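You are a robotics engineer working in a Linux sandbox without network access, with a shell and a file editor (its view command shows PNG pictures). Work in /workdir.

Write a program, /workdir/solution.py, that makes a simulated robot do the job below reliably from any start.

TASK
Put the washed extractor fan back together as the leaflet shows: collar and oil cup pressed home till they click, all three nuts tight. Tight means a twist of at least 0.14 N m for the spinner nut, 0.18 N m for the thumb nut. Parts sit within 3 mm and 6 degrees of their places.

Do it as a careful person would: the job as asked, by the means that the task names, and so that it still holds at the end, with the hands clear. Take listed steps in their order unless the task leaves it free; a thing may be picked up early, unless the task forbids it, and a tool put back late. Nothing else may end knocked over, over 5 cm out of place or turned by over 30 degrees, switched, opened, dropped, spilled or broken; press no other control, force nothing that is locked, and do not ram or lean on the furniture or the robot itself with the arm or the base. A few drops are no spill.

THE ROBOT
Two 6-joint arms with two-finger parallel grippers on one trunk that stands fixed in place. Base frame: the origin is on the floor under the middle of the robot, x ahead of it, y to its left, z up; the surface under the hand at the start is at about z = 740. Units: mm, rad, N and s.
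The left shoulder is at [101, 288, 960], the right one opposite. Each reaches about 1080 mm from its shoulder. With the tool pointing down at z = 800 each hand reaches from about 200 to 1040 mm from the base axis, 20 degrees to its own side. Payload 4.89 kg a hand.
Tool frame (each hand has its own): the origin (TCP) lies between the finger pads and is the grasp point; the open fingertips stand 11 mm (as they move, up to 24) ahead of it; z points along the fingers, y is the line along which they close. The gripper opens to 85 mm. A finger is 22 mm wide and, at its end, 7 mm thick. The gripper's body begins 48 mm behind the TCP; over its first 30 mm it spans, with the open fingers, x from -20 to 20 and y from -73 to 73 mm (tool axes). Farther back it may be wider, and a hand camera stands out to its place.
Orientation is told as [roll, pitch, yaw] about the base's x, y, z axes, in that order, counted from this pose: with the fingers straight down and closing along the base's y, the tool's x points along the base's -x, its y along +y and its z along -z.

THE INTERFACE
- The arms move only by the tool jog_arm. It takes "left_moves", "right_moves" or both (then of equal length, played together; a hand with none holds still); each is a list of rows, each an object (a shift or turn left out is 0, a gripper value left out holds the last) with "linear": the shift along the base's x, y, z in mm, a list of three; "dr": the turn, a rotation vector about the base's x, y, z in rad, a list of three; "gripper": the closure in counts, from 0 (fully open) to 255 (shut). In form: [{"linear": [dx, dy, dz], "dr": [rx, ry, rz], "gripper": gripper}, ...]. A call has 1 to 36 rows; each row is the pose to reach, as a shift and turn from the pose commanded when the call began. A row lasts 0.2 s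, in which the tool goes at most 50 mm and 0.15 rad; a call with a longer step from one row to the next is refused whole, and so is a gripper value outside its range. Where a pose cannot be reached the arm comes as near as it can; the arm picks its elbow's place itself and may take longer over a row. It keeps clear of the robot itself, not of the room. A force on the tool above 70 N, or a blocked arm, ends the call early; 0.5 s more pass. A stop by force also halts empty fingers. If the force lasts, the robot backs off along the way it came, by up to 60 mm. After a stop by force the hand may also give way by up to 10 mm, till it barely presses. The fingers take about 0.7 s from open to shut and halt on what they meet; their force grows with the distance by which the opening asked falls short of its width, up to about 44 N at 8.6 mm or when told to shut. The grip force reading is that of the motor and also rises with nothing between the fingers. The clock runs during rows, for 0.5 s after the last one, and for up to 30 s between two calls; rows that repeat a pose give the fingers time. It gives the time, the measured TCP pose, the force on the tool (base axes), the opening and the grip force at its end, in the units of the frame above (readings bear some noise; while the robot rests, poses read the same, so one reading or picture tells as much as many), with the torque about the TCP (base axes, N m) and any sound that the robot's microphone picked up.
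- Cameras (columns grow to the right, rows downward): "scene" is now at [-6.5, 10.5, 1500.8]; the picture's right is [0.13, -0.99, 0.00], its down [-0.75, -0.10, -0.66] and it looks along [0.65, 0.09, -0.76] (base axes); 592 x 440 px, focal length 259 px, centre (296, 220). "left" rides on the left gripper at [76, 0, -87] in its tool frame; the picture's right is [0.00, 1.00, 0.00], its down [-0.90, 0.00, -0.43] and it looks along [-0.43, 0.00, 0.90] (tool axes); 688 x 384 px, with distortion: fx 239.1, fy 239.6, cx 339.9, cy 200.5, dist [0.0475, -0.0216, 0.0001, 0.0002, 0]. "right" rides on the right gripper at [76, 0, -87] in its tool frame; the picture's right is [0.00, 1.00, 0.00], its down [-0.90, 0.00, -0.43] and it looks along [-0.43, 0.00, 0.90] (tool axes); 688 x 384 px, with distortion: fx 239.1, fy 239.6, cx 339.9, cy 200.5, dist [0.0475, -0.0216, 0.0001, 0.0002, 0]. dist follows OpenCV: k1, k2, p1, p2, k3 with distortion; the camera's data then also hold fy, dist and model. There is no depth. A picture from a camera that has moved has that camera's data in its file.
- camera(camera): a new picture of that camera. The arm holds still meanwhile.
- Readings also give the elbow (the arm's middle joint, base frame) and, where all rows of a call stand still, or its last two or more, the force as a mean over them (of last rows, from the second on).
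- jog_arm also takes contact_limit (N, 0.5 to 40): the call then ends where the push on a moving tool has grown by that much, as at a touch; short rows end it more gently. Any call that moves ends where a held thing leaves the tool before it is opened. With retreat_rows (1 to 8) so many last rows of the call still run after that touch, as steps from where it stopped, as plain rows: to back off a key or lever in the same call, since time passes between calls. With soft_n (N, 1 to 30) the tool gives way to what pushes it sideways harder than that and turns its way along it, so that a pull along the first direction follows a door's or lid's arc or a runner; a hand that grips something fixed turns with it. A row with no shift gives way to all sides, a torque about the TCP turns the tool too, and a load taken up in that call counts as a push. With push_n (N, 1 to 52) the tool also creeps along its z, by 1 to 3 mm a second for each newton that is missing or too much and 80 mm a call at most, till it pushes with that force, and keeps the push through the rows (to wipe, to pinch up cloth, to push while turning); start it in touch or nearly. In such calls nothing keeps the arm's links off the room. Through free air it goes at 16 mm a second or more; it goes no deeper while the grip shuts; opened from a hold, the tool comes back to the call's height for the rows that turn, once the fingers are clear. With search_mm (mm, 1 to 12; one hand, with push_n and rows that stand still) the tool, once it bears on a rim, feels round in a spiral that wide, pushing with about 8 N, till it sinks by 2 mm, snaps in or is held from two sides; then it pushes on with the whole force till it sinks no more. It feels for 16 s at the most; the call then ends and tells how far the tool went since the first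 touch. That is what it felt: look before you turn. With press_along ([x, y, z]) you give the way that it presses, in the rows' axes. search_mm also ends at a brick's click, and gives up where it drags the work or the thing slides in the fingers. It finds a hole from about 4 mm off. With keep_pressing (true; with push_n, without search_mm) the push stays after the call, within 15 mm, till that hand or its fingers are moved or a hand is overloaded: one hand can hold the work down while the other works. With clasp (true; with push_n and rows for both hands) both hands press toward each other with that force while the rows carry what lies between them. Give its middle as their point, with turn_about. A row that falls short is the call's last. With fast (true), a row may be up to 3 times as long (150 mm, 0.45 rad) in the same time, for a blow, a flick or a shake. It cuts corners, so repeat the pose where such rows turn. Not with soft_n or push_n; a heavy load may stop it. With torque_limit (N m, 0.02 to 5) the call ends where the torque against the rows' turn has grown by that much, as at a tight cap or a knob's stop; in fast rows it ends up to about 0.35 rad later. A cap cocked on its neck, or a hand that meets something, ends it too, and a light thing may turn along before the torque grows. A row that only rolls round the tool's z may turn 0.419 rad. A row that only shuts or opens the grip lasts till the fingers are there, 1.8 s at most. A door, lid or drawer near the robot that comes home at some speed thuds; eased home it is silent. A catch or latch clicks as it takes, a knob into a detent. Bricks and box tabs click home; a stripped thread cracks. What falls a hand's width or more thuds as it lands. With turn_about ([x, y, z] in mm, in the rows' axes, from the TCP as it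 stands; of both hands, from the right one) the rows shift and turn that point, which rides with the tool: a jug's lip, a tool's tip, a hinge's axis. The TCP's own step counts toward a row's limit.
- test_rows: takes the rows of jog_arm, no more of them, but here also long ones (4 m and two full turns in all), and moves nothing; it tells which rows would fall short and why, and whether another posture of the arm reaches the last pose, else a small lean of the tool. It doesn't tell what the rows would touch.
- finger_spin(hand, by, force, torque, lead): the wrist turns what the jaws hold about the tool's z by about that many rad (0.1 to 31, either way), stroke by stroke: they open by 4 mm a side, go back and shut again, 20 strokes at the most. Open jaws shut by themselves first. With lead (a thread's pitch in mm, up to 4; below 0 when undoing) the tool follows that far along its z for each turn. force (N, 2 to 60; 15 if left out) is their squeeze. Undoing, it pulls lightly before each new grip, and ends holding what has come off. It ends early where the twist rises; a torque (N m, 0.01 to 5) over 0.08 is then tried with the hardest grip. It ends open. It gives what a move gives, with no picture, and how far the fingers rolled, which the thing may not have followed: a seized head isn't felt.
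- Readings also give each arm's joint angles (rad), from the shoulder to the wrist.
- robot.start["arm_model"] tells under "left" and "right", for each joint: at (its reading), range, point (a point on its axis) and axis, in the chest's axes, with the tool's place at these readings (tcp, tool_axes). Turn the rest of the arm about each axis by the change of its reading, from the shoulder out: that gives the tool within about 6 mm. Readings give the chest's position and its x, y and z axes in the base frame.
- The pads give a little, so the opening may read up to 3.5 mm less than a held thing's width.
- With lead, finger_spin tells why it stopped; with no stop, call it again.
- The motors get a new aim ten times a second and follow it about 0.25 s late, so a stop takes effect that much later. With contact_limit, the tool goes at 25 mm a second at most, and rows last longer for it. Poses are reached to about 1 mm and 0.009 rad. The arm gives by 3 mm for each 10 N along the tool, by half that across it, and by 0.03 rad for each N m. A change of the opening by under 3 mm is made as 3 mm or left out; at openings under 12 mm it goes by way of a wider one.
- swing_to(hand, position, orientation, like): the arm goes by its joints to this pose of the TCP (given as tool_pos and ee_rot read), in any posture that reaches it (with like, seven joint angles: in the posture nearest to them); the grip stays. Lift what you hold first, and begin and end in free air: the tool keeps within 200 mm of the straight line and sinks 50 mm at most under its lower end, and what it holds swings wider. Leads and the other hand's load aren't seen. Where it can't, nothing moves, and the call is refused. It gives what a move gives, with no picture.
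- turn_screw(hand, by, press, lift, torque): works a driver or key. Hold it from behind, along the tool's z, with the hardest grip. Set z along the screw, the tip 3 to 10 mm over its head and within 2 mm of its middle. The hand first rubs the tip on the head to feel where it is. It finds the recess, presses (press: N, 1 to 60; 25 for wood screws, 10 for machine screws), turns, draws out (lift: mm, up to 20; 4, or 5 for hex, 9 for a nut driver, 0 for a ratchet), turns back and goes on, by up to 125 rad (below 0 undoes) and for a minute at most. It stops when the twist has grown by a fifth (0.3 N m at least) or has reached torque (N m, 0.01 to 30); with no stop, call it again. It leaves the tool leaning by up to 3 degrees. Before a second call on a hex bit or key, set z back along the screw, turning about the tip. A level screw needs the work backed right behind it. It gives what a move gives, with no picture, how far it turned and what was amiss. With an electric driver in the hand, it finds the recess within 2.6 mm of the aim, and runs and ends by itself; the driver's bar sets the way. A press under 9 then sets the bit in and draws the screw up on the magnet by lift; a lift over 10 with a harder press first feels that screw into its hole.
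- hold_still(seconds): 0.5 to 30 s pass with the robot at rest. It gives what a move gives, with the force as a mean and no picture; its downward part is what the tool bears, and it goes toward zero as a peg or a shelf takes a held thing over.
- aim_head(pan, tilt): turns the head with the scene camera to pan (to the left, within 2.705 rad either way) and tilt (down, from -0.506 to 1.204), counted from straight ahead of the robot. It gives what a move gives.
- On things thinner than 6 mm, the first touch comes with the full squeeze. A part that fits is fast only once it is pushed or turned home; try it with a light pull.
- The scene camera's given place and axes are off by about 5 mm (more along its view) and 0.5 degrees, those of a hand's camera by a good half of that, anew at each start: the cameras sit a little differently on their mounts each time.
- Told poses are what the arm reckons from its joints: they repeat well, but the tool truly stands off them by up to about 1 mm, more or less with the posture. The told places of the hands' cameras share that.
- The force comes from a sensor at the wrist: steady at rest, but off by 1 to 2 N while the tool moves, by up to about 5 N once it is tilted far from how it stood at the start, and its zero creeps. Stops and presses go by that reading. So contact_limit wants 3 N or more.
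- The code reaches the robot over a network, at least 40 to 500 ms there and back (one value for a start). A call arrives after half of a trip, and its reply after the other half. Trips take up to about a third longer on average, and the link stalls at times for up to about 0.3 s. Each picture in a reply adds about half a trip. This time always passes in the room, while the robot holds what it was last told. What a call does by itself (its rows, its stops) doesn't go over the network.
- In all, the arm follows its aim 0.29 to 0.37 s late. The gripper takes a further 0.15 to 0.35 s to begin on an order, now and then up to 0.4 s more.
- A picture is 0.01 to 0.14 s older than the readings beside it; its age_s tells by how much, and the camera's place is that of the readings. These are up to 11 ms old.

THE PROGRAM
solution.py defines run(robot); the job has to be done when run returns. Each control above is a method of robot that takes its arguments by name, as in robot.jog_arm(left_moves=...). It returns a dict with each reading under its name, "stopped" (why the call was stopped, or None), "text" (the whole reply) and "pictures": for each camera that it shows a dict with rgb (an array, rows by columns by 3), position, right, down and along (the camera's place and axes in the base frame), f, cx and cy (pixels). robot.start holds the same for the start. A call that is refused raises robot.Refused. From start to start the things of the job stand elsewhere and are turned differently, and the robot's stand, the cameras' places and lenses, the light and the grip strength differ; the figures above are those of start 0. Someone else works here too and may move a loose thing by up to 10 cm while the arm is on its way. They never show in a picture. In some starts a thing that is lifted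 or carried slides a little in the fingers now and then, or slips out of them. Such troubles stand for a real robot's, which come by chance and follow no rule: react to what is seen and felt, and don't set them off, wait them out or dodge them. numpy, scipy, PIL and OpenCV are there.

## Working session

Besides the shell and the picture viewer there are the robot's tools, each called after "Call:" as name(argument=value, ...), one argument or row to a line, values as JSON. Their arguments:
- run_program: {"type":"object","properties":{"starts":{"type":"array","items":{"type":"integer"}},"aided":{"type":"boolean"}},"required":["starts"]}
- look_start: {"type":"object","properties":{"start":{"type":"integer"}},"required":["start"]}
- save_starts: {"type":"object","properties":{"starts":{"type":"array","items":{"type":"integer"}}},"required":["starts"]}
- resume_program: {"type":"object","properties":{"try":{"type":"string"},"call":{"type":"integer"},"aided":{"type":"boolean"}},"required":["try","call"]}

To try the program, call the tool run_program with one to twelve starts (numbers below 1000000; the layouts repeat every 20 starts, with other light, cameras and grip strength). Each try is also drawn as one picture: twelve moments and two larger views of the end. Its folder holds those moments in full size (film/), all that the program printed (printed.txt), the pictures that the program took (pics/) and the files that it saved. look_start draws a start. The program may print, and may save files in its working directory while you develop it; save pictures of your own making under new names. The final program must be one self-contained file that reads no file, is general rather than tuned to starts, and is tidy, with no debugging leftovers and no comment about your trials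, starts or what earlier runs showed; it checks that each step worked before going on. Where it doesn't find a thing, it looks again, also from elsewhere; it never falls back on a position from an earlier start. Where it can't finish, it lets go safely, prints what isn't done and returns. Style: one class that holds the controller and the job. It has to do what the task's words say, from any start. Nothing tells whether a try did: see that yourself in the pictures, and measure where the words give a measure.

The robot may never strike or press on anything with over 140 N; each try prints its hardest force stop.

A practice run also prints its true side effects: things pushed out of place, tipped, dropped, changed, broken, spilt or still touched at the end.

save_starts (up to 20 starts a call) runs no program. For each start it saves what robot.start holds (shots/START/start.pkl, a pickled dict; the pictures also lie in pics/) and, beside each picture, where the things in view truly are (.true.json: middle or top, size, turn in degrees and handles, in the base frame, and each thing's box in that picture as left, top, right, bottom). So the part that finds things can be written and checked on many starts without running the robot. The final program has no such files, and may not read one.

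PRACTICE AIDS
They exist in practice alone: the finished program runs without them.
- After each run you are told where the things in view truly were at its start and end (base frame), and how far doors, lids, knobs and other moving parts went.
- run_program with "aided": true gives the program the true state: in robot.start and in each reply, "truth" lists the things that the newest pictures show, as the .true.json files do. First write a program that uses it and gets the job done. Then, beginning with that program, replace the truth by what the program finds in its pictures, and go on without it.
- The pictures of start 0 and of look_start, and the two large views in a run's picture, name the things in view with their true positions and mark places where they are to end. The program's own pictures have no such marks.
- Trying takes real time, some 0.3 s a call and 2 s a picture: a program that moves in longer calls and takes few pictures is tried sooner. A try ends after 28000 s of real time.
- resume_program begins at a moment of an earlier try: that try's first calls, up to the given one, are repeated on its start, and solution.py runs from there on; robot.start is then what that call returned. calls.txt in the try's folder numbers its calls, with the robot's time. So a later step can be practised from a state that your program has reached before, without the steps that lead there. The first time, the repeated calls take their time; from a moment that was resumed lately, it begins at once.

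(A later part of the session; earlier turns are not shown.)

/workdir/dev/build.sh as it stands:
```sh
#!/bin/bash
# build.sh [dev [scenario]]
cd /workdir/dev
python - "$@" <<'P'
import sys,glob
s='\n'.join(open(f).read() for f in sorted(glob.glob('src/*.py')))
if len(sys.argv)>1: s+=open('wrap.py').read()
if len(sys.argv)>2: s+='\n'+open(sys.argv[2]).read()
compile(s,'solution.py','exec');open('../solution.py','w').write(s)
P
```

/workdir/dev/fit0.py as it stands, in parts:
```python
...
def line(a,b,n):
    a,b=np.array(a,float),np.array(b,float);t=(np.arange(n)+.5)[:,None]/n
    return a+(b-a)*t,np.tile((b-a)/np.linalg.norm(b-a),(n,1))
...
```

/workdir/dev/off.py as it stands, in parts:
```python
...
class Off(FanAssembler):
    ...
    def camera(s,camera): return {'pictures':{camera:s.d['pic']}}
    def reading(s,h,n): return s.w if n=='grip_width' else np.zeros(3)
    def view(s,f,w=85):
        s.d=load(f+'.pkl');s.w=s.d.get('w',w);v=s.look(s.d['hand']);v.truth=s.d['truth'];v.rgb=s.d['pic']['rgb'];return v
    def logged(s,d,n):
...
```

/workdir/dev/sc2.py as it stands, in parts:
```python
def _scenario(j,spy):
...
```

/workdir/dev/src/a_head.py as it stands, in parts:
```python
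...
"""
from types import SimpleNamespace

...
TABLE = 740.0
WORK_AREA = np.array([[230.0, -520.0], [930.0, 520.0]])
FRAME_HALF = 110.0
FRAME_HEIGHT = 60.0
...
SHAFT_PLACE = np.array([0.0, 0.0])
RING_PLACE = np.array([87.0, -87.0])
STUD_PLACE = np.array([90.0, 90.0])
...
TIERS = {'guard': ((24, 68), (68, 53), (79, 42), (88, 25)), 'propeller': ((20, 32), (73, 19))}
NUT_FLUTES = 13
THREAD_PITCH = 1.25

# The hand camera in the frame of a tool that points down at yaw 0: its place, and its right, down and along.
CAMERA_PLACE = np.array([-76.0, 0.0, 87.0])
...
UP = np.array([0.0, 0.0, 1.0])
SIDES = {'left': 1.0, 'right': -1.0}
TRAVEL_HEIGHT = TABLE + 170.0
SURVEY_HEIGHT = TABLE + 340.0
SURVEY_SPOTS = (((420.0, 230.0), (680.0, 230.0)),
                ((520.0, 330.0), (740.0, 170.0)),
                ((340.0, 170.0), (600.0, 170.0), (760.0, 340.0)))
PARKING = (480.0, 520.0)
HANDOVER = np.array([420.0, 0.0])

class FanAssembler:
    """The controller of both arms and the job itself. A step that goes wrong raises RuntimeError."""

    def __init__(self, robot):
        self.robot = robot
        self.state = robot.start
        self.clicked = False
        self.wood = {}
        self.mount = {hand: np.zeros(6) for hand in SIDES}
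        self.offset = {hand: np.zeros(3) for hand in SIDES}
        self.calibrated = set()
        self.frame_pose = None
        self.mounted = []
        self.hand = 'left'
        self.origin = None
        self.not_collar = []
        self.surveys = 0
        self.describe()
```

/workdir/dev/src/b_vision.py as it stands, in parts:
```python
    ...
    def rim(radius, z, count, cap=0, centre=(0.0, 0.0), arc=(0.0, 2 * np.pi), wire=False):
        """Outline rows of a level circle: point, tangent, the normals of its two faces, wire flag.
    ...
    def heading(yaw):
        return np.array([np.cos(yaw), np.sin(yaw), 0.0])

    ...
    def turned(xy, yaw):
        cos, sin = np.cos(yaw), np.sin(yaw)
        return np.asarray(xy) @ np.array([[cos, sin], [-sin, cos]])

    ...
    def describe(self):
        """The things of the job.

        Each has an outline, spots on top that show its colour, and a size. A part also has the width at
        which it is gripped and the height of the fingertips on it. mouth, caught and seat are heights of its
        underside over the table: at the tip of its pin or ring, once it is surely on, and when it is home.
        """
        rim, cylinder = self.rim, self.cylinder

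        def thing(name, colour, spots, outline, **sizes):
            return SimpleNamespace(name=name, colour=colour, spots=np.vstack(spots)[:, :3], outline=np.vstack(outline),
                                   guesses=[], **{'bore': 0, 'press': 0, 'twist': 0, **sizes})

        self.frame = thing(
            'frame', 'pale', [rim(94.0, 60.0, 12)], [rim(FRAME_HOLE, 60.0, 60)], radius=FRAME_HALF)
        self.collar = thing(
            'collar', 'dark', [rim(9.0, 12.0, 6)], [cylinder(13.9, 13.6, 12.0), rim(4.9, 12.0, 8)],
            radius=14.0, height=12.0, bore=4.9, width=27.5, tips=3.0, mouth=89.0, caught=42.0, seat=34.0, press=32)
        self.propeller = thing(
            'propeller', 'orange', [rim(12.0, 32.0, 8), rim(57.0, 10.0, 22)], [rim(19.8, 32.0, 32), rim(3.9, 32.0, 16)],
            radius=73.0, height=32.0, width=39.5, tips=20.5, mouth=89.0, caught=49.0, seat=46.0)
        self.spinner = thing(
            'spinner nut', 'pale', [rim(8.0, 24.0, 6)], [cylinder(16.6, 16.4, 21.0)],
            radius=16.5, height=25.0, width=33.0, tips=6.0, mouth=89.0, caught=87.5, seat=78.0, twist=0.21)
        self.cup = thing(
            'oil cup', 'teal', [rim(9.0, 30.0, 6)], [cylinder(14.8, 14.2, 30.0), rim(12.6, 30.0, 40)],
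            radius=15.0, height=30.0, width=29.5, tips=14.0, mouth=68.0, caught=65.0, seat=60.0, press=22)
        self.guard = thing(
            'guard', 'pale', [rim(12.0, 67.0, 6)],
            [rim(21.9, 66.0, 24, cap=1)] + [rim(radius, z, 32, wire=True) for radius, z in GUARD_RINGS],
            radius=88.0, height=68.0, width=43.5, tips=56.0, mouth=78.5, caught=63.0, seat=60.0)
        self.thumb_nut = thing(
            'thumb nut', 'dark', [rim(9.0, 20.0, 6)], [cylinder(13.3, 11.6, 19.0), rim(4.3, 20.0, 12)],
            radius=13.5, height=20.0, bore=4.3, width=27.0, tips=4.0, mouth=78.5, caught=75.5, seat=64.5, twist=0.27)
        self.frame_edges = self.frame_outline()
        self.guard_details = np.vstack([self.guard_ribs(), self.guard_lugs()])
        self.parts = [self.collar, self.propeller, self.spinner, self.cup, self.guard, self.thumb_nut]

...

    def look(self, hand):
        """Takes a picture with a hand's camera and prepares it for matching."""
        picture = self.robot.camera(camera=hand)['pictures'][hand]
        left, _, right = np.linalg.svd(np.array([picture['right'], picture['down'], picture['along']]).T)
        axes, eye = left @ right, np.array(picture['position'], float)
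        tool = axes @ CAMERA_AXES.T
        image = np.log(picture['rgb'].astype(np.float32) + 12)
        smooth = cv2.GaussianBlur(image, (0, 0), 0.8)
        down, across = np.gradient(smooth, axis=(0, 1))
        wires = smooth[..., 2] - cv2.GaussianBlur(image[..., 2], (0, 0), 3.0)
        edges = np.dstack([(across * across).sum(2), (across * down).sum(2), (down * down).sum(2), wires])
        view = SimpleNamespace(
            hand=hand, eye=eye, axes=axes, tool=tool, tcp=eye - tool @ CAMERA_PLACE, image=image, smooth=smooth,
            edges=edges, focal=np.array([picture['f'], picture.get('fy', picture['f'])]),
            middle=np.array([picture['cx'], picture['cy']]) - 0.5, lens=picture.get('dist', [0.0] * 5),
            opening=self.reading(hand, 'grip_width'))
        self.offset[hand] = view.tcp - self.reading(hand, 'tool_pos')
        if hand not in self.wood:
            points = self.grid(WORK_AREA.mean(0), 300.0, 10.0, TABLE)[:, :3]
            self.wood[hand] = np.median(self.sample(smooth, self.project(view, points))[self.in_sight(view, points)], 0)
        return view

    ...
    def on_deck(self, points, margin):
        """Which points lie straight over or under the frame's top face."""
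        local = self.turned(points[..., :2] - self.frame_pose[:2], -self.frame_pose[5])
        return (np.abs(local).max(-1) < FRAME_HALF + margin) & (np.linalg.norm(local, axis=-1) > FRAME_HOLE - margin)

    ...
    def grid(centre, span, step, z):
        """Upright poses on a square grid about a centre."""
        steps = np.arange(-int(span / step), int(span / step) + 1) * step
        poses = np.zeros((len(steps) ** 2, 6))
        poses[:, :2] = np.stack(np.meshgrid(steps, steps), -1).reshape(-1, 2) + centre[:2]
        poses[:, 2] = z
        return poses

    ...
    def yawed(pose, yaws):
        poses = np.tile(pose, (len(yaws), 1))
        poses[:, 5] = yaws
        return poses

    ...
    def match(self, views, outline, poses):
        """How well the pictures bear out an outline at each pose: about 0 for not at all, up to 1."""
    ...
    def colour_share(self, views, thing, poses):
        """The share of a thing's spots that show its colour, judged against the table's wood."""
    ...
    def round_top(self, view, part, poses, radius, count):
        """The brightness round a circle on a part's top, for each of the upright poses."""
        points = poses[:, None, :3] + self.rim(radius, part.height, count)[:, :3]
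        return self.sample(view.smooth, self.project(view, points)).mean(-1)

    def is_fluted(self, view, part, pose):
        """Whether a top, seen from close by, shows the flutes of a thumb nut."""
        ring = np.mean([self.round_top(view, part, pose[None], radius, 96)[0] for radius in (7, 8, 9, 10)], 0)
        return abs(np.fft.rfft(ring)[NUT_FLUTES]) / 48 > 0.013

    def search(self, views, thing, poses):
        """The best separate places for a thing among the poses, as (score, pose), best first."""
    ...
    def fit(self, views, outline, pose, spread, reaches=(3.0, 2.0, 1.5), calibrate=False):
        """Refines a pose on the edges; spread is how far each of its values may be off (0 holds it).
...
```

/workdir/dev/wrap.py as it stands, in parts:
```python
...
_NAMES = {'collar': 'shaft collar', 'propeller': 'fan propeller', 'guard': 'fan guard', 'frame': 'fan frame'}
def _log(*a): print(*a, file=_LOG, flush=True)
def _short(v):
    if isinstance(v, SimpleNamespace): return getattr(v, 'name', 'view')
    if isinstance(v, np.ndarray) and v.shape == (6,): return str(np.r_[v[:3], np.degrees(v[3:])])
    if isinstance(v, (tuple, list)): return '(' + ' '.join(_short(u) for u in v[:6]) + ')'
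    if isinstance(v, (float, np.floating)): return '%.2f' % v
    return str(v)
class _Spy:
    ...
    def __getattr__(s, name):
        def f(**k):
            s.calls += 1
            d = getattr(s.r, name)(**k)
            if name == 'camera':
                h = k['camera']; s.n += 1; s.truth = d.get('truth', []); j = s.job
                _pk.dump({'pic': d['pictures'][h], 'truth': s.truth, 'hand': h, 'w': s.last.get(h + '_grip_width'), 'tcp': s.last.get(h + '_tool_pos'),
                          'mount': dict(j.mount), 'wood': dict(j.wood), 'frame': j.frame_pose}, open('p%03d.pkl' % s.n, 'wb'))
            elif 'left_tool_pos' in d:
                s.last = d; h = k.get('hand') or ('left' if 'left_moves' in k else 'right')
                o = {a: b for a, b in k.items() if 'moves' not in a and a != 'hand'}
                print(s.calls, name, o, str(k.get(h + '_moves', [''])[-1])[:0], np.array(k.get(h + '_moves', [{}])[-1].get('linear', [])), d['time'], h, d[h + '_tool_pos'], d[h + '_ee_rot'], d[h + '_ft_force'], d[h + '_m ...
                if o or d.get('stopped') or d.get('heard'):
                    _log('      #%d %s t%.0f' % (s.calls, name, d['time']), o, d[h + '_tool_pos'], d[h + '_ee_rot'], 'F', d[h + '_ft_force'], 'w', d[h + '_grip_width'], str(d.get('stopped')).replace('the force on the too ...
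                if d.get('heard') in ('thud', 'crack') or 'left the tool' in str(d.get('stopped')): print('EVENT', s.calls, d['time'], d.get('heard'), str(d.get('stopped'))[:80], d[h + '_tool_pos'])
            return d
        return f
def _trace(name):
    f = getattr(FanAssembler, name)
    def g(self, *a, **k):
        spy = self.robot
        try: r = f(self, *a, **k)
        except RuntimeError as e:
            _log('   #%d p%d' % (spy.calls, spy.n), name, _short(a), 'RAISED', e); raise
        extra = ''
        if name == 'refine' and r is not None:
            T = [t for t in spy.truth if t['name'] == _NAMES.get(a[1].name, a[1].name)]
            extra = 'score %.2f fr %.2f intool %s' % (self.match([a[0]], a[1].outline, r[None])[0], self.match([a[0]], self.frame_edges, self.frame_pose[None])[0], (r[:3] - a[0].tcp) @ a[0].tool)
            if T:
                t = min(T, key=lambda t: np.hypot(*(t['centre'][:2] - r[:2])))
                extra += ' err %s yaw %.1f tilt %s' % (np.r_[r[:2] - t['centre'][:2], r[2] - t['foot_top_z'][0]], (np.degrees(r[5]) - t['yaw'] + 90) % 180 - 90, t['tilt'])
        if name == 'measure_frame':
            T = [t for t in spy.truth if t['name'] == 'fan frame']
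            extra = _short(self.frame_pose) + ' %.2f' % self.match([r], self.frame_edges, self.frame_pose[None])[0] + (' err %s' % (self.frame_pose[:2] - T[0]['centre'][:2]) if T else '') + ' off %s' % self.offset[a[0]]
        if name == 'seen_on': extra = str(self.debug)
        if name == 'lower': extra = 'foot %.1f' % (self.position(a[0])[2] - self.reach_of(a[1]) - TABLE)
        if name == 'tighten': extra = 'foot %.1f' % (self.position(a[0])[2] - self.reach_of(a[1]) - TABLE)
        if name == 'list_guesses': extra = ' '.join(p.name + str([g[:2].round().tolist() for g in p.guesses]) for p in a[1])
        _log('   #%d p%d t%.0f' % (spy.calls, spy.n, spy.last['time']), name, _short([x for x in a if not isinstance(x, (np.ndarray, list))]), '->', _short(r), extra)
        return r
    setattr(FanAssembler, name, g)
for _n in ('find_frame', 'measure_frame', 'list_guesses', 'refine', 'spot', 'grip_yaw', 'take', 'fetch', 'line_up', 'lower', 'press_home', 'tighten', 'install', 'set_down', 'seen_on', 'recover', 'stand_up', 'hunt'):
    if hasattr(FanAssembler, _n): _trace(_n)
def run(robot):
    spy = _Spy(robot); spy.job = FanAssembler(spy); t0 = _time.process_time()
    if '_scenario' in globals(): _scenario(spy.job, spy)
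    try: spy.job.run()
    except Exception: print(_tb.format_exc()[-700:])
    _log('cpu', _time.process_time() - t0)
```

```bash
cd /workdir/dev && cp -r src src_v1 && python - <<'E'
def sub(f,a,b,n=1):
    s=open(f).read();assert s.count(a)>=1,(f,a);open(f,'w').write(s.replace(a,b,n))
f='src/a_head.py'
s=open(f).read();i=s.index('class FanAssembler')
s=s[:i]+'''class FanAssembler:
    """The controller of both arms and the job itself. A step that goes wrong raises RuntimeError."""

    def __init__(self, robot):
        self.robot = robot
        self.state = robot.start
        self.hand = 'left'
        self.wood = {}
        self.mount = {hand: np.zeros(6) for hand in SIDES}
        self.offset = {hand: np.zeros(3) for hand in SIDES}
        self.calibrated = set()
        self.surveys = 0
        self.frame_pose = None
        self.not_collar = []
        self.mounted = []
        self.origin = None
        self.origin_yaw = 0.0
        self.clicked = False
        self.rolled = 0.0
        self.describe()
'''
open(f,'w').write(s)
f='src/b_vision.py'
sub(f,'''    def look(self, hand):
        """Takes a picture with a hand's camera and prepares it for matching."""
''','''    def look(self):
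        """Takes a picture with the hand's camera and prepares it for matching."""
        hand = self.hand
''')
sub(f,"self.reading(hand, 'grip_width')","self.reading('grip_width')")
sub(f,"self.reading(hand, 'tool_pos')","self.reading('tool_pos')")
sub(f,"caught=42.0, seat=34.0, press=32)","caught=42.0, seat=34.0,\n            press=32, span=15.0)")
sub(f,"caught=49.0","caught=52.0")
sub(f,"caught=65.0, seat=60.0, press=22)","caught=65.5, seat=60.0,\n            press=22, span=20.0)")
sub(f,"caught=63.0","caught=67.0")
sub(f,"""when it is home.
""","""when it is home.
        A push fit has the force that presses it home and the span of the fingers that do; a nut has its twist.
""")
E
cat > src/c_arms.py <<'E'
    # ------------------------------------------------------------------ the hand in use

    def reading(self, name):
        return self.state[f'{self.hand}_{name}']

    def command(self, name, **arguments):
        """Works a control and listens for catches. Returns why the call stopped, or an empty text."""
        try:
            self.state = getattr(self.robot, name)(**arguments)
        except self.robot.Refused as refusal:
            raise RuntimeError(f'{name} was refused: {refusal}') from refusal
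        for sound in re.findall('snap|click|pop', str(self.state.get('heard'))):
            self.clicked = sound != 'pop'
        return self.state.get('stopped') or ''

    def jog(self, rows, **options):
        return self.command('jog_arm', **{f'{self.hand}_moves': rows}, **options)

    def position(self):
        """The TCP as the hand's camera reckons it, so that it agrees with what that camera measures."""
        return self.reading('tool_pos') + self.offset[self.hand]

    def angles(self):
        """Roll, pitch and yaw of the tool, the yaw counted as the wrist is wound."""
        roll, pitch, yaw = self.reading('ee_rot')
        joints = self.reading('joint angles')
        return np.array([roll, pitch, yaw + 2 * np.pi * round((joints[0] - joints[-1] - yaw) / (2 * np.pi))])

    @staticmethod
    def tip_lead(opening):
        """How far the fingertips stand ahead of the TCP."""
        return 11 + 57 * (np.sqrt(1 - (0.636 - (85 - opening) / 114) ** 2) - 0.772)

    @staticmethod
    def counts(opening):
        return int(round(255 * (1 - opening / 85)))

    def move(self, xy=None, z=None, yaw=None, opening=None, step=35.0, touch=None):
        """Moves the upright tool in a straight line. With touch it ends at that force and says if it did."""
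        start, begin = self.position(), self.angles()
        shift = np.r_[start[:2] if xy is None else xy[:2], start[2] if z is None else z] - start
        turn = np.array([0.0, 0.0, begin[2] if yaw is None else yaw]) - begin
        count = int(np.clip(np.ceil(max(np.linalg.norm(shift) / step, np.linalg.norm(turn) / 0.14)), 1, 35))
        rows = []
        for share in np.minimum(np.arange(1, count + 2) / count, 1):
            rotation = Rotation.from_euler('xyz', begin + share * turn) * Rotation.from_euler('xyz', begin).inv()
            rows.append({'linear': (share * shift).tolist(), 'dr': rotation.as_rotvec().tolist()})
        if opening is not None:
            rows[0]['gripper'] = self.counts(opening)
        stopped = self.jog(rows, **({'contact_limit': touch} if touch else {}))
        if stopped and (not touch or 'left the tool' in stopped):
            raise RuntimeError(stopped)
        if not stopped and np.linalg.norm(self.position() - start - shift) > 6:
            raise RuntimeError(f'the {self.hand} hand fell short of its aim')
        return bool(stopped)

    def set_fingers(self, opening):
        self.jog([{'gripper': self.counts(opening)}])

    def push(self, force, rows=12, **options):
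        self.jog([{'linear': [0.0, 0.0, 0.0]}] * rows, push_n=force, **options)

    def ease_off(self):
        """Takes the push back, so that the arm does not spring when the fingers open or rise."""
        self.push(2)

    def travel(self, xy, z=TRAVEL_HEIGHT, yaw=0.0, opening=None):
        """Goes up, across and down. Long ways sideways are made on the robot's side, clear of the leaflet."""
        start = self.position()
        if start[2] < min(z, TRAVEL_HEIGHT) - 3:
            self.move(z=min(z, TRAVEL_HEIGHT))
        if abs(self.angles()[2] - yaw) > 2.0:
            self.move(yaw=(self.angles()[2] + yaw) / 2)
        high = max(z, min(start[2], TRAVEL_HEIGHT))
        deep = self.frame_pose is not None and max(start[0], xy[0]) > self.frame_pose[0]
        if deep and abs(xy[1] - start[1]) > 60 and abs(xy[0] - start[0]) > 30:
            self.move((xy[0], start[1]) if xy[0] < start[0] else (start[0], xy[1]), high)
        self.move(xy, high, yaw, opening)
        if high > z:
            self.move(xy, z)

    def park(self, hand):
        self.hand = hand
        spot = np.multiply(PARKING, [1, SIDES[hand]])
        if np.linalg.norm(self.position()[:2] - spot) > 10:
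            self.travel(spot, TRAVEL_HEIGHT + 90)

    def use(self, hand):
        """Clears the work area for one hand."""
        self.park('left' if hand == 'right' else 'right')
        self.hand = hand

    def reaches(self, hand, pose):
        """Whether a hand can come over a pose and down to it."""
        start = np.array(self.state[f'{hand}_tool_pos'])
        rows = [{'linear': (np.r_[pose[:2], z] - start).tolist()} for z in (TRAVEL_HEIGHT, pose[2] + 18)]
        return 'fall short' not in self.robot.test_rows(**{f'{hand}_moves': rows})['text']

    def hand_for(self, *poses):
        """A hand that reaches all the poses, by preference the one on the side of the first."""
        hands = sorted(SIDES, key=lambda hand: -SIDES[hand] * poses[0][1])
        return next((hand for hand in hands if all(self.reaches(hand, pose) for pose in poses)), None)
E
cat > src/d_find.py <<'E'
    # ------------------------------------------------------------------ finding things

    def work_grid(self):
        poses = self.grid(WORK_AREA.mean(0), np.ptp(WORK_AREA, axis=0).max() / 2, 2.5, TABLE)
        return poses[((poses[:, :2] > WORK_AREA[0]) & (poses[:, :2] < WORK_AREA[1])).all(1)]

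    def overview(self):
        """Pictures of the whole work area from both hands, from other spots each time."""
        views = []
        for hand in SIDES:
            self.park(hand)
        for x, y in SURVEY_SPOTS[self.surveys % len(SURVEY_SPOTS)]:
            for self.hand, side in SIDES.items():
                self.travel((x, side * y), SURVEY_HEIGHT, opening=85)
                views.append(self.look())
        self.surveys += 1
        return views

    def find_frame(self):
        """Finds the frame anywhere on the table and returns the pictures in which it did."""
        known = self.frame_pose
        covered = self.is_mounted(self.guard)
        for _ in SURVEY_SPOTS:
            views = self.overview()
            self.frame_pose = None
            poses = self.work_grid() + [0, 0, covered * FRAME_HEIGHT, 0, 0, 0]
            found = self.search(views, self.guard if covered else self.frame, poses)
            if found and found[0][0] > 0.35:
                yaws = np.radians(np.arange(-45, 45)) + (0 if known is None else known[5])
                poses = self.yawed(np.r_[found[0][1][:2], TABLE, 0, 0, 0], yaws)
                self.frame_pose = poses[self.match(views, self.frame_edges, poses).argmax()]
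                return views
            self.frame_pose = known
        raise RuntimeError('the frame was not found')

    def measure_frame(self, hand):
        """Takes up a hand and measures the frame from above; on a hand's first visit also how its camera sits."""
        first = hand not in self.calibrated
        outline = np.vstack([self.frame_edges] + [self.frame.outline] * (not self.is_mounted(self.guard)))
        for _ in range(2):
            self.use(hand)
            views = []
            for yaw in (-1.1, 1.1, 0.0) if first else (0.0,):
                self.travel(self.frame_pose[:3] - 25 * self.heading(yaw), TRAVEL_HEIGHT + 35, yaw, 85)
                views.append(self.look())
            pose = self.fit(views, outline, self.frame_pose, [10, 10, 0, 0, 0, 0.05], (8.0, 4.0, 2.0, 1.5), first)
            if self.match(views, outline, pose[None])[0] > 0.5:
                if first and not self.is_mounted(self.cup):
                    ring = np.vstack([self.rim(r, self.cup.mouth, 24, centre=RING_PLACE) for r in (15.7, 19.5)])
                    poses = self.yawed(pose, pose[5] + np.arange(4) * np.pi / 2)
                    pose = poses[self.match(views, ring, poses).argmax()]
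                self.frame_pose = pose
                self.calibrated.add(hand)
                return
            if first:
                self.mount[hand] = np.zeros(6)
            self.find_frame()
        raise RuntimeError('the frame could not be measured')

    def is_mounted(self, part):
        return any(done is part for done, _ in self.mounted)

    def home(self, part, place):
        """The pose of a part that is seated at a place of the frame."""
        xy = self.frame_pose[:2] + self.turned(place, self.frame_pose[5])
        return np.r_[xy, TABLE + part.seat, 0.0, 0.0, self.frame_pose[5]]

    def resting(self, part, poses):
        """Those of the poses at which a loose part can stand, set on the table or on the frame's top."""
        ground = self.skyline(poses[:, :2], 0.0)
        free = self.skyline(poses[:, :2], 10.0) == ground
        free &= (ground == TABLE) | self.on_deck(poses, 0.0) & (ground == TABLE + FRAME_HEIGHT)
        for pose in self.not_collar if part is self.collar else ():
            free &= np.linalg.norm(poses[:, :2] - pose[:2], axis=1) > 20
        return np.column_stack([poses[:, :2], ground, poses[:, 3:]])[free]

    def list_guesses(self, views, parts):
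        """Notes for each part the places where it may stand, the likeliest first."""
        for part in parts:
            found = self.search(views, part, self.resting(part, self.work_grid()))
            found = [(score, pose) for score, pose in found if score > 0.7 * found[0][0]]
            if part is self.collar:
                found.sort(key=lambda item: self.best_near(views, self.thumb_nut, item[1], 5.0, 2.5)[0] - item[0])
            part.guesses = [pose for _, pose in found]

    def best_near(self, views, part, pose, span, step):
        poses = self.grid(pose, span, step, pose[2])
        poses[:, 3:] = pose[3:]
        scores = self.match(views, part.outline, poses)
        return scores.max(), poses[scores.argmax()]

    def with_lugs(self, view, pose, yaws):
        """The guard's pose with the yaw at which ribs and lugs fit best."""
        poses = self.yawed(pose, yaws)
        return poses[self.match([view], self.guard_details, poses).argmax()]

    def refine(self, view, part, pose):
        """Measures a part that should be within a few mm of a pose; None if it is not there."""
        if part.bore:
            poses = self.grid(pose, 6.0, 0.2, pose[2])
            inner, outer = (self.round_top(view, part, poses, part.bore + gap, 16) for gap in (-1.0, 1.2))
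            best = (outer - inner).mean(1).argmax()
            return poses[best] if np.median(outer[best] - inner[best]) > 0.3 else None
        pose, outline = self.best_near([view], part, pose, 6.0, 0.6)[1], part.outline
        if part is self.guard:
            pose = self.with_lugs(view, pose, pose[5] + np.radians(np.arange(-20, 20.1, 0.5)))
            outline = np.vstack([outline, self.guard_details])
        pose = self.fit([view], outline, pose, [3.0, 3.0, 0.0, 0.0, 0.0, 0.03 * (part is self.guard)])
        return pose if self.match([view], outline, pose[None])[0] > 0.28 else None

    def spot(self, part, guess):
        """Looks down on a guess and returns the pose of the part nearest to it, or None."""
        self.travel(guess, opening=part.width + 18)
        view = self.look()
        found = self.search([view], part, self.resting(part, self.grid(guess, 120.0, 1.25, TABLE)))
        found = [pose for score, pose in found if score > max(0.28, 0.6 * found[0][0])]
        for pose in sorted(found, key=lambda pose: np.linalg.norm(pose[:2] - guess[:2])):
            if part is self.guard:
                pose = self.with_lugs(view, pose, np.radians(np.arange(0, 180, 0.75)))
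            pose = self.refine(view, part, pose)
            if pose is not None:
                return pose
        return None

    def seen_on(self, part, place):
        """Looks at a part's pin or ring. Returns the part's pose there, or None if it is not on it."""
        goal = self.home(part, place)
        self.travel(goal, max(goal[2] + part.height + 60, TRAVEL_HEIGHT - 30), opening=part.width + 18)
        view = self.look()
        poses = np.vstack([self.grid(goal, 1.0, 0.5, z) for z in TABLE + np.arange(part.seat, part.caught)])
        scores = self.match([view], part.outline, poses) * (self.colour_share([view], part, poses) > 0.3)
        self.debug = (scores.max(), (poses[scores.argmax()] - goal)[:3], self.match([view], part.outline, poses).max(), self.colour_share([view], part, poses).max())
        return np.r_[goal[:2], poses[scores.argmax(), 2:]] if scores.max() > 0.3 else None
E
cat > src/e_job.py <<'E'
    # ------------------------------------------------------------------ room for the hand

    def skyline(self, points, margin, loose=()):
        """The height of the fan, and of some loose parts with their poses, within a margin of each point."""
        local = self.turned(points - self.frame_pose[:2], -self.frame_pose[5])
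        heights = TABLE + FRAME_HEIGHT * (np.abs(local).max(-1) < FRAME_HALF + margin)
        posts = [(self.home(part, place)[:2], radius, TABLE + part.mouth) for part, place, radius in
                 ((self.collar, SHAFT_PLACE, 4), (self.cup, RING_PLACE, 20),
                  (self.guard, STUD_PLACE, 4), (self.guard, -STUD_PLACE, 4))]
        for part, pose in [(part, self.home(part, place)) for part, place in self.mounted] + list(loose):
            tiers = TIERS.get(part.name, [(part.radius, part.height)])
            posts += [(pose[:2], radius, pose[2] + top) for radius, top in tiers]
        for centre, radius, top in posts:
            heights = np.maximum(heights, top * (np.linalg.norm(points - centre, axis=-1) < radius + margin))
        return heights

    def loose_parts(self, but):
        """The parts that are thought to stand about, with their poses, but for the one at a pose."""
        return [(part, pose) for part in self.parts for pose in part.guesses[:3 if part is self.thumb_nut else 1]
                if np.linalg.norm(pose[:2] - but[:2]) > 15]

    def room(self, part, pose, yaw):
        """The gap in mm, up to 14, between other things and the open hand that is about to grip a part."""
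        opening = part.width + 18
        body = [(x, side * min(opening / 2 + 8 + 0.5 * max(rise - 12, 0), 73) * share, rise)
                for rise in range(0, 91, 10) for x in np.array([-1, 0, 1]) * (11 if rise < 35 else 20)
                for side in (-1, 1) for share in (0.7, 1.0)]
        body += [(CAMERA_PLACE[0] + x, y, CAMERA_PLACE[2]) for x in (-22, 0, 22) for y in (-25, 0, 25)]
        body = np.array(body)
        points, heights = pose[:2] + self.turned(body[:, :2], yaw), pose[2] + part.tips + body[:, 2]
        loose = self.loose_parts(pose)
        return 2 * sum((self.skyline(points, margin, loose) < heights).all() for margin in range(0, 13, 2))

    def guard_turn(self, pose):
        """The least turn that brings the guard's lugs over the studs."""
        return (self.frame_pose[5] - pose[5] + np.pi / 2) % np.pi - np.pi / 2

    def grip_yaw(self, part, pose):
        """The yaw nearest to straight ahead that leaves the hand room. For the guard it splits the turn."""
        if part is self.guard:
            half = self.guard_turn(pose) / 2
            return (self.frame_pose[5] - half + np.pi / 4) % (np.pi / 2) - np.pi / 4 - half
        return max(np.radians(np.arange(-110, 111, 5)), key=lambda yaw: self.room(part, pose, yaw) - abs(yaw))

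    def free_spot(self, part):
        """A bare spot on the table between the robot and the fan, which both hands reach."""
        poses = self.grid(HANDOVER, 150.0, 10.0, TABLE)
        loose = self.loose_parts(self.origin)
        room = sum(self.skyline(poses[:, :2], part.radius + margin, loose) == TABLE for margin in range(0, 61, 10))
        return poses[(room - np.linalg.norm(poses[:, :2] - HANDOVER, axis=1) / 300).argmax()]

    # ------------------------------------------------------------------ handling

    def reach_of(self, part):
        """The height of the TCP over the underside of a gripped part."""
        return part.tips + self.tip_lead(part.width)

    def holds(self, part):
        return abs(self.reading('grip_width') - part.width) < 3.5

    def grip(self, part):
        self.set_fingers(0)
        if not self.holds(part):
            raise RuntimeError(f'the fingers missed the {part.name}')

    def let_go(self, part):
        self.set_fingers(part.width + 16)
        self.move(z=TRAVEL_HEIGHT, step=20.0)

    def take(self, part, pose):
        """Comes down on a part, looking on the way, and grips it. Returns False if it is not there after all."""
        yaw = self.grip_yaw(part, pose)
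        grip_z = pose[2] + self.reach_of(part)
        self.travel(pose, yaw=yaw, opening=part.width + 18)
        self.move(pose, grip_z + part.height - part.tips + 12, yaw, step=20.0)
        for last in (False, True):
            view = self.look()
            pose = self.refine(view, part, pose)
            if pose is None:
                return False
            if last and part is self.collar and self.is_fluted(view, part, pose):
                self.not_collar.append(pose)
                return False
            touched = self.move(pose, grip_z, yaw, step=4.0, touch=None if last else 6)
            if touched and self.position()[2] > grip_z + 2:
                return False
        self.origin, self.origin_yaw = pose, yaw
        self.grip(part)
        return True

    def fetch(self, part, place):
        """Finds a part and grips it with a hand that also reaches its place."""
        for _ in range(12):
            if not part.guesses:
                self.list_guesses(self.overview(), [part])
                continue
            guess = part.guesses.pop(0)
            hand = self.hand_for(guess, self.home(part, place)) or self.hand_for(guess)
            if hand is None:
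                continue
            self.measure_frame(hand)
            pose = self.spot(part, guess)
            if pose is None:
                continue
            if not self.reaches(hand, pose) or not self.take(part, pose):
                part.guesses.insert(0, pose)
            elif self.reaches(hand, self.home(part, place)):
                return
            else:
                self.set_down(part, self.free_spot(part))
        raise RuntimeError(f'the {part.name} was not found')

    def carry(self, part, xy, yaw):
        """Takes a gripped part over everything on the table to above a point."""
        clear = max([self.collar.mouth] + [done.seat + done.height for done, _ in self.mounted]) + 10
        self.travel(xy, TABLE + clear + self.reach_of(part), yaw)

    def set_down(self, part, pose):
        """Stands a gripped part on the table, where it is to be fetched again."""
        self.carry(part, pose, self.origin_yaw if part is self.guard else self.grip_yaw(part, pose))
        self.move(z=TABLE + self.reach_of(part) + 12, step=20.0)
        self.move(z=TABLE + self.reach_of(part) - 5, step=1.5, touch=4)
        self.let_go(part)
        part.guesses.insert(0, pose)

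    def line_up(self, part, goal):
        """Brings a gripped part, as the camera sees it, to just over its pin or ring."""
        twist = self.origin[5] - self.origin_yaw
        self.carry(part, goal, self.origin_yaw + self.guard_turn(self.origin) if part is self.guard else 0.0)
        self.move(goal, TABLE + part.mouth + 5 + self.reach_of(part), step=8.0)
        for _ in range(4):
            view = self.look()
            yaw = self.angles()[2]
            pose = self.refine(view, part, np.r_[view.tcp - self.reach_of(part) * UP, 0, 0, yaw + twist])
            if pose is None or not self.holds(part) or np.linalg.norm(pose[:2] - view.tcp[:2]) > 4:
                raise RuntimeError(f'the {part.name} does not sit well in the fingers')
            if self.match([view], self.frame_edges, self.frame_pose[None])[0] < 0.22:
                raise RuntimeError('the frame is not where it was')
            twist = pose[5] - yaw
            turn = self.guard_turn(pose) if part is self.guard else 0.0
            miss = goal[:2] - pose[:2]
            if np.linalg.norm(miss) < 0.6 and abs(turn) < 0.005:
                break
            self.move(view.tcp[:2] + miss, view.tcp[2], yaw + turn, step=3.0)

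    def lower(self, part):
        """Lowers a lined-up part until it bears on its seat, its catch or its thread."""
        def caught():
            return self.position()[2] - self.reach_of(part) < TABLE + part.caught

        self.clicked, self.rolled = False, 0.0
        self.move(z=TABLE + part.seat + self.reach_of(part) - 2, step=1.5, touch=4)
        if not caught():
            self.push(10, search_mm=5)
            self.ease_off()
        if not caught() or not self.holds(part):
            raise RuntimeError(f'the {part.name} did not go on')

    def press_home(self, part, goal):
        """Lets go of a push fit and presses on its top with the fingertips until it clicks."""
        top = goal[2] + part.height + self.tip_lead(part.span)
        self.set_fingers(part.width + 16)
        self.move(goal, top + 10, step=8.0)
        self.set_fingers(part.span)
        self.move(goal, top - 2, step=1.5, touch=4)
        for extra in (0, 8):
            self.push(part.press + extra)
            self.ease_off()
            if self.clicked:
                self.move(z=top + 10, step=4.0)
                return
        raise RuntimeError(f'the {part.name} did not click')

    def tighten(self, part):
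        """Runs a gripped nut down its thread until it is tight."""
        self.push(5, rows=5)
        for _ in range(5):
            stopped = self.command('finger_spin', hand=self.hand, by=31, force=15, torque=part.twist, lead=THREAD_PITCH)
            self.rolled += self.state.get('fingers rolled', 0.0)
            if 'twist' in stopped and self.rolled > LEAST_ROLL:
                return
            if 'twist' in stopped:
                self.command('finger_spin', hand=self.hand, by=-self.rolled - 6, force=30, lead=-THREAD_PITCH)
                raise RuntimeError(f'the {part.name} jammed on its thread')
            if 'nothing' in stopped:
                break
        raise RuntimeError(f'the {part.name} did not come tight')

    def recover(self, part):
        """After a mishap, puts down what the hand still holds, or notes where it lost the part."""
        if self.holds(part):
            self.set_down(part, self.origin if self.origin[2] == TABLE else self.free_spot(part))
        else:
            part.guesses.insert(0, np.r_[self.position()[:2], TABLE, 0, 0, 0])
            self.let_go(part)

    # ------------------------------------------------------------------ the job

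    def mount_part(self, part, place, again):
        """One go at a step. After a mishap the part may be on its pin already."""
        pose = None
        if again:
            self.recover(part)
            self.measure_frame(self.hand_for(self.home(part, place)) or self.hand)
            pose = self.seen_on(part, place)
        if pose is None:
            self.fetch(part, place)
            self.line_up(part, self.home(part, place))
            self.lower(part)
        elif part.twist:
            self.move(pose, pose[2] + self.reach_of(part), step=4.0, touch=6)
            self.grip(part)
        if part.press:
            self.press_home(part, self.home(part, place))
        if part.twist:
            self.tighten(part)
        self.let_go(part)
        if self.seen_on(part, place) is None:
            raise RuntimeError(f'the {part.name} is not seen in its place')

    def install(self, part, place):
        for attempt in range(5):
            try:
                self.mount_part(part, place, again=attempt > 0)
            except RuntimeError as trouble:
                print(f'Mishap: {trouble}.')
            else:
                self.mounted.append((part, place))
                part.guesses = part.guesses if part is self.thumb_nut else []
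                return
        self.recover(part)
        raise RuntimeError(f'the {part.name} could not be put on')

    def run(self):
        steps = [(self.collar, SHAFT_PLACE), (self.propeller, SHAFT_PLACE), (self.spinner, SHAFT_PLACE),
                 (self.cup, RING_PLACE), (self.guard, SHAFT_PLACE),
                 (self.thumb_nut, STUD_PLACE), (self.thumb_nut, -STUD_PLACE)]
        try:
            views = self.find_frame()
            for hand in SIDES:
                self.measure_frame(hand)
            self.list_guesses(views, self.parts)
            for part, place in steps:
                self.install(part, place)
        except RuntimeError as trouble:
            print(f'Stopped: {trouble}. Not done:', ', '.join(part.name for part, _ in steps[len(self.mounted):]))
        for hand in (self.hand, *SIDES):
            try:
                self.park(hand)
            except RuntimeError as trouble:
                print(f'The {hand} hand could not be parked: {trouble}.')


def run(robot):
    FanAssembler(robot).run()
E
python - <<'E'
def sub(f,a,b,n=1):
    s=open(f).read();assert s.count(a)>=1,(f,a);open(f,'w').write(s.replace(a,b,n))
sub('src/a_head.py',"from types import","import re\nfrom types import")
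sub('src/a_head.py',"THREAD_PITCH = 1.25\n","THREAD_PITCH = 1.25\nLEAST_ROLL = 20.0\n")
s=open('wrap.py').read()
i=s.index("def _trace(name):")
s=s[:i]+'''def _trace(name):
    f = getattr(FanAssembler, name)
    def g(self, *a, **k):
        spy = self.robot
        if name == 'fetch' and _NEG: self.measure_frame(self.hand_for(self.home(*a))); _log('NEG'); self.seen_on(*a)
        try: r = f(self, *a, **k)
        except RuntimeError as e:
            _log('   #%d p%d' % (spy.calls, spy.n), name, _short(a), 'RAISED', e); raise
        extra = ''
        if name == 'refine' and r is not None:
            T = [t for t in spy.truth if t['name'] == _NAMES.get(a[1].name, a[1].name)]
            extra = 's %.2f fr %.2f in %s' % (self.match([a[0]], a[1].outline, r[None])[0], self.match([a[0]], self.frame_edges, self.frame_pose[None])[0], (r[:3] - a[0].tcp) @ a[0].tool)
            if T:
                t = min(T, key=lambda t: np.hypot(*(t['centre'][:2] - r[:2])))
                extra += ' err %s yaw %.1f tilt %s' % (np.r_[r[:2] - t['centre'][:2], r[2] - t['foot_top_z'][0]], (np.degrees(r[5]) - t['yaw'] + 90) % 180 - 90, t['tilt'])
        if name == 'measure_frame':
            T = [t for t in spy.truth if t['name'] == 'fan frame']
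            extra = _short(self.frame_pose) + (' err %s' % (self.frame_pose[:2] - T[0]['centre'][:2]) if T else '')
        if name in ('seen_on', 'spot'):
            extra = ('DBG ' + _short(self.debug) if name == 'seen_on' else '') + ' TRUTH ' + str([(np.array(t['centre']).round().tolist(), t['tilt']) for t in spy.truth if t['name'] == _NAMES.get(a[0].name, a[0].name)])
        if name in ('lower', 'tighten'): extra = 'foot %.1f' % (self.position()[2] - self.reach_of(a[0]) - TABLE)
        if name == 'list_guesses': extra = ' '.join(p.name + str([g[:2].round().tolist() for g in p.guesses]) for p in a[1])
        _log('   #%d p%d t%.0f' % (spy.calls, spy.n, spy.last['time']), name, self.hand[0], _short([x for x in a if not isinstance(x, (np.ndarray, list))]), '->', _short(r), extra)
        return r
    setattr(FanAssembler, name, g)
_NEG = False
for _n in ('find_frame', 'measure_frame', 'list_guesses', 'refine', 'spot', 'grip_yaw', 'take', 'fetch', 'line_up', 'lower', 'press_home', 'tighten', 'install', 'set_down', 'seen_on', 'recover', 'stand_up', 'hunt'):
    if hasattr(FanAssembler, _n): _trace(_n)
def run(robot):
    spy = _Spy(robot); spy.job = FanAssembler(spy); t0 = _time.process_time()
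    if '_scenario' in globals(): _scenario(spy.job, spy)
    try: spy.job.run()
    except Exception: print(_tb.format_exc()[-700:])
    _log('cpu', _time.process_time() - t0)
'''
s=s.replace("in ('thud', 'crack')","not in (None, 'snap')")
open('wrap.py','w').write(s)
sub('off.py',"def reading(s,h,n)","def reading(s,n)")
sub('off.py',"v=s.look(s.d['hand'])","s.hand=s.d['hand'];v=s.look()")
E
echo "_NEG = True" > neg.py; ./build.sh dev neg.py
```

```text
(no output)
```

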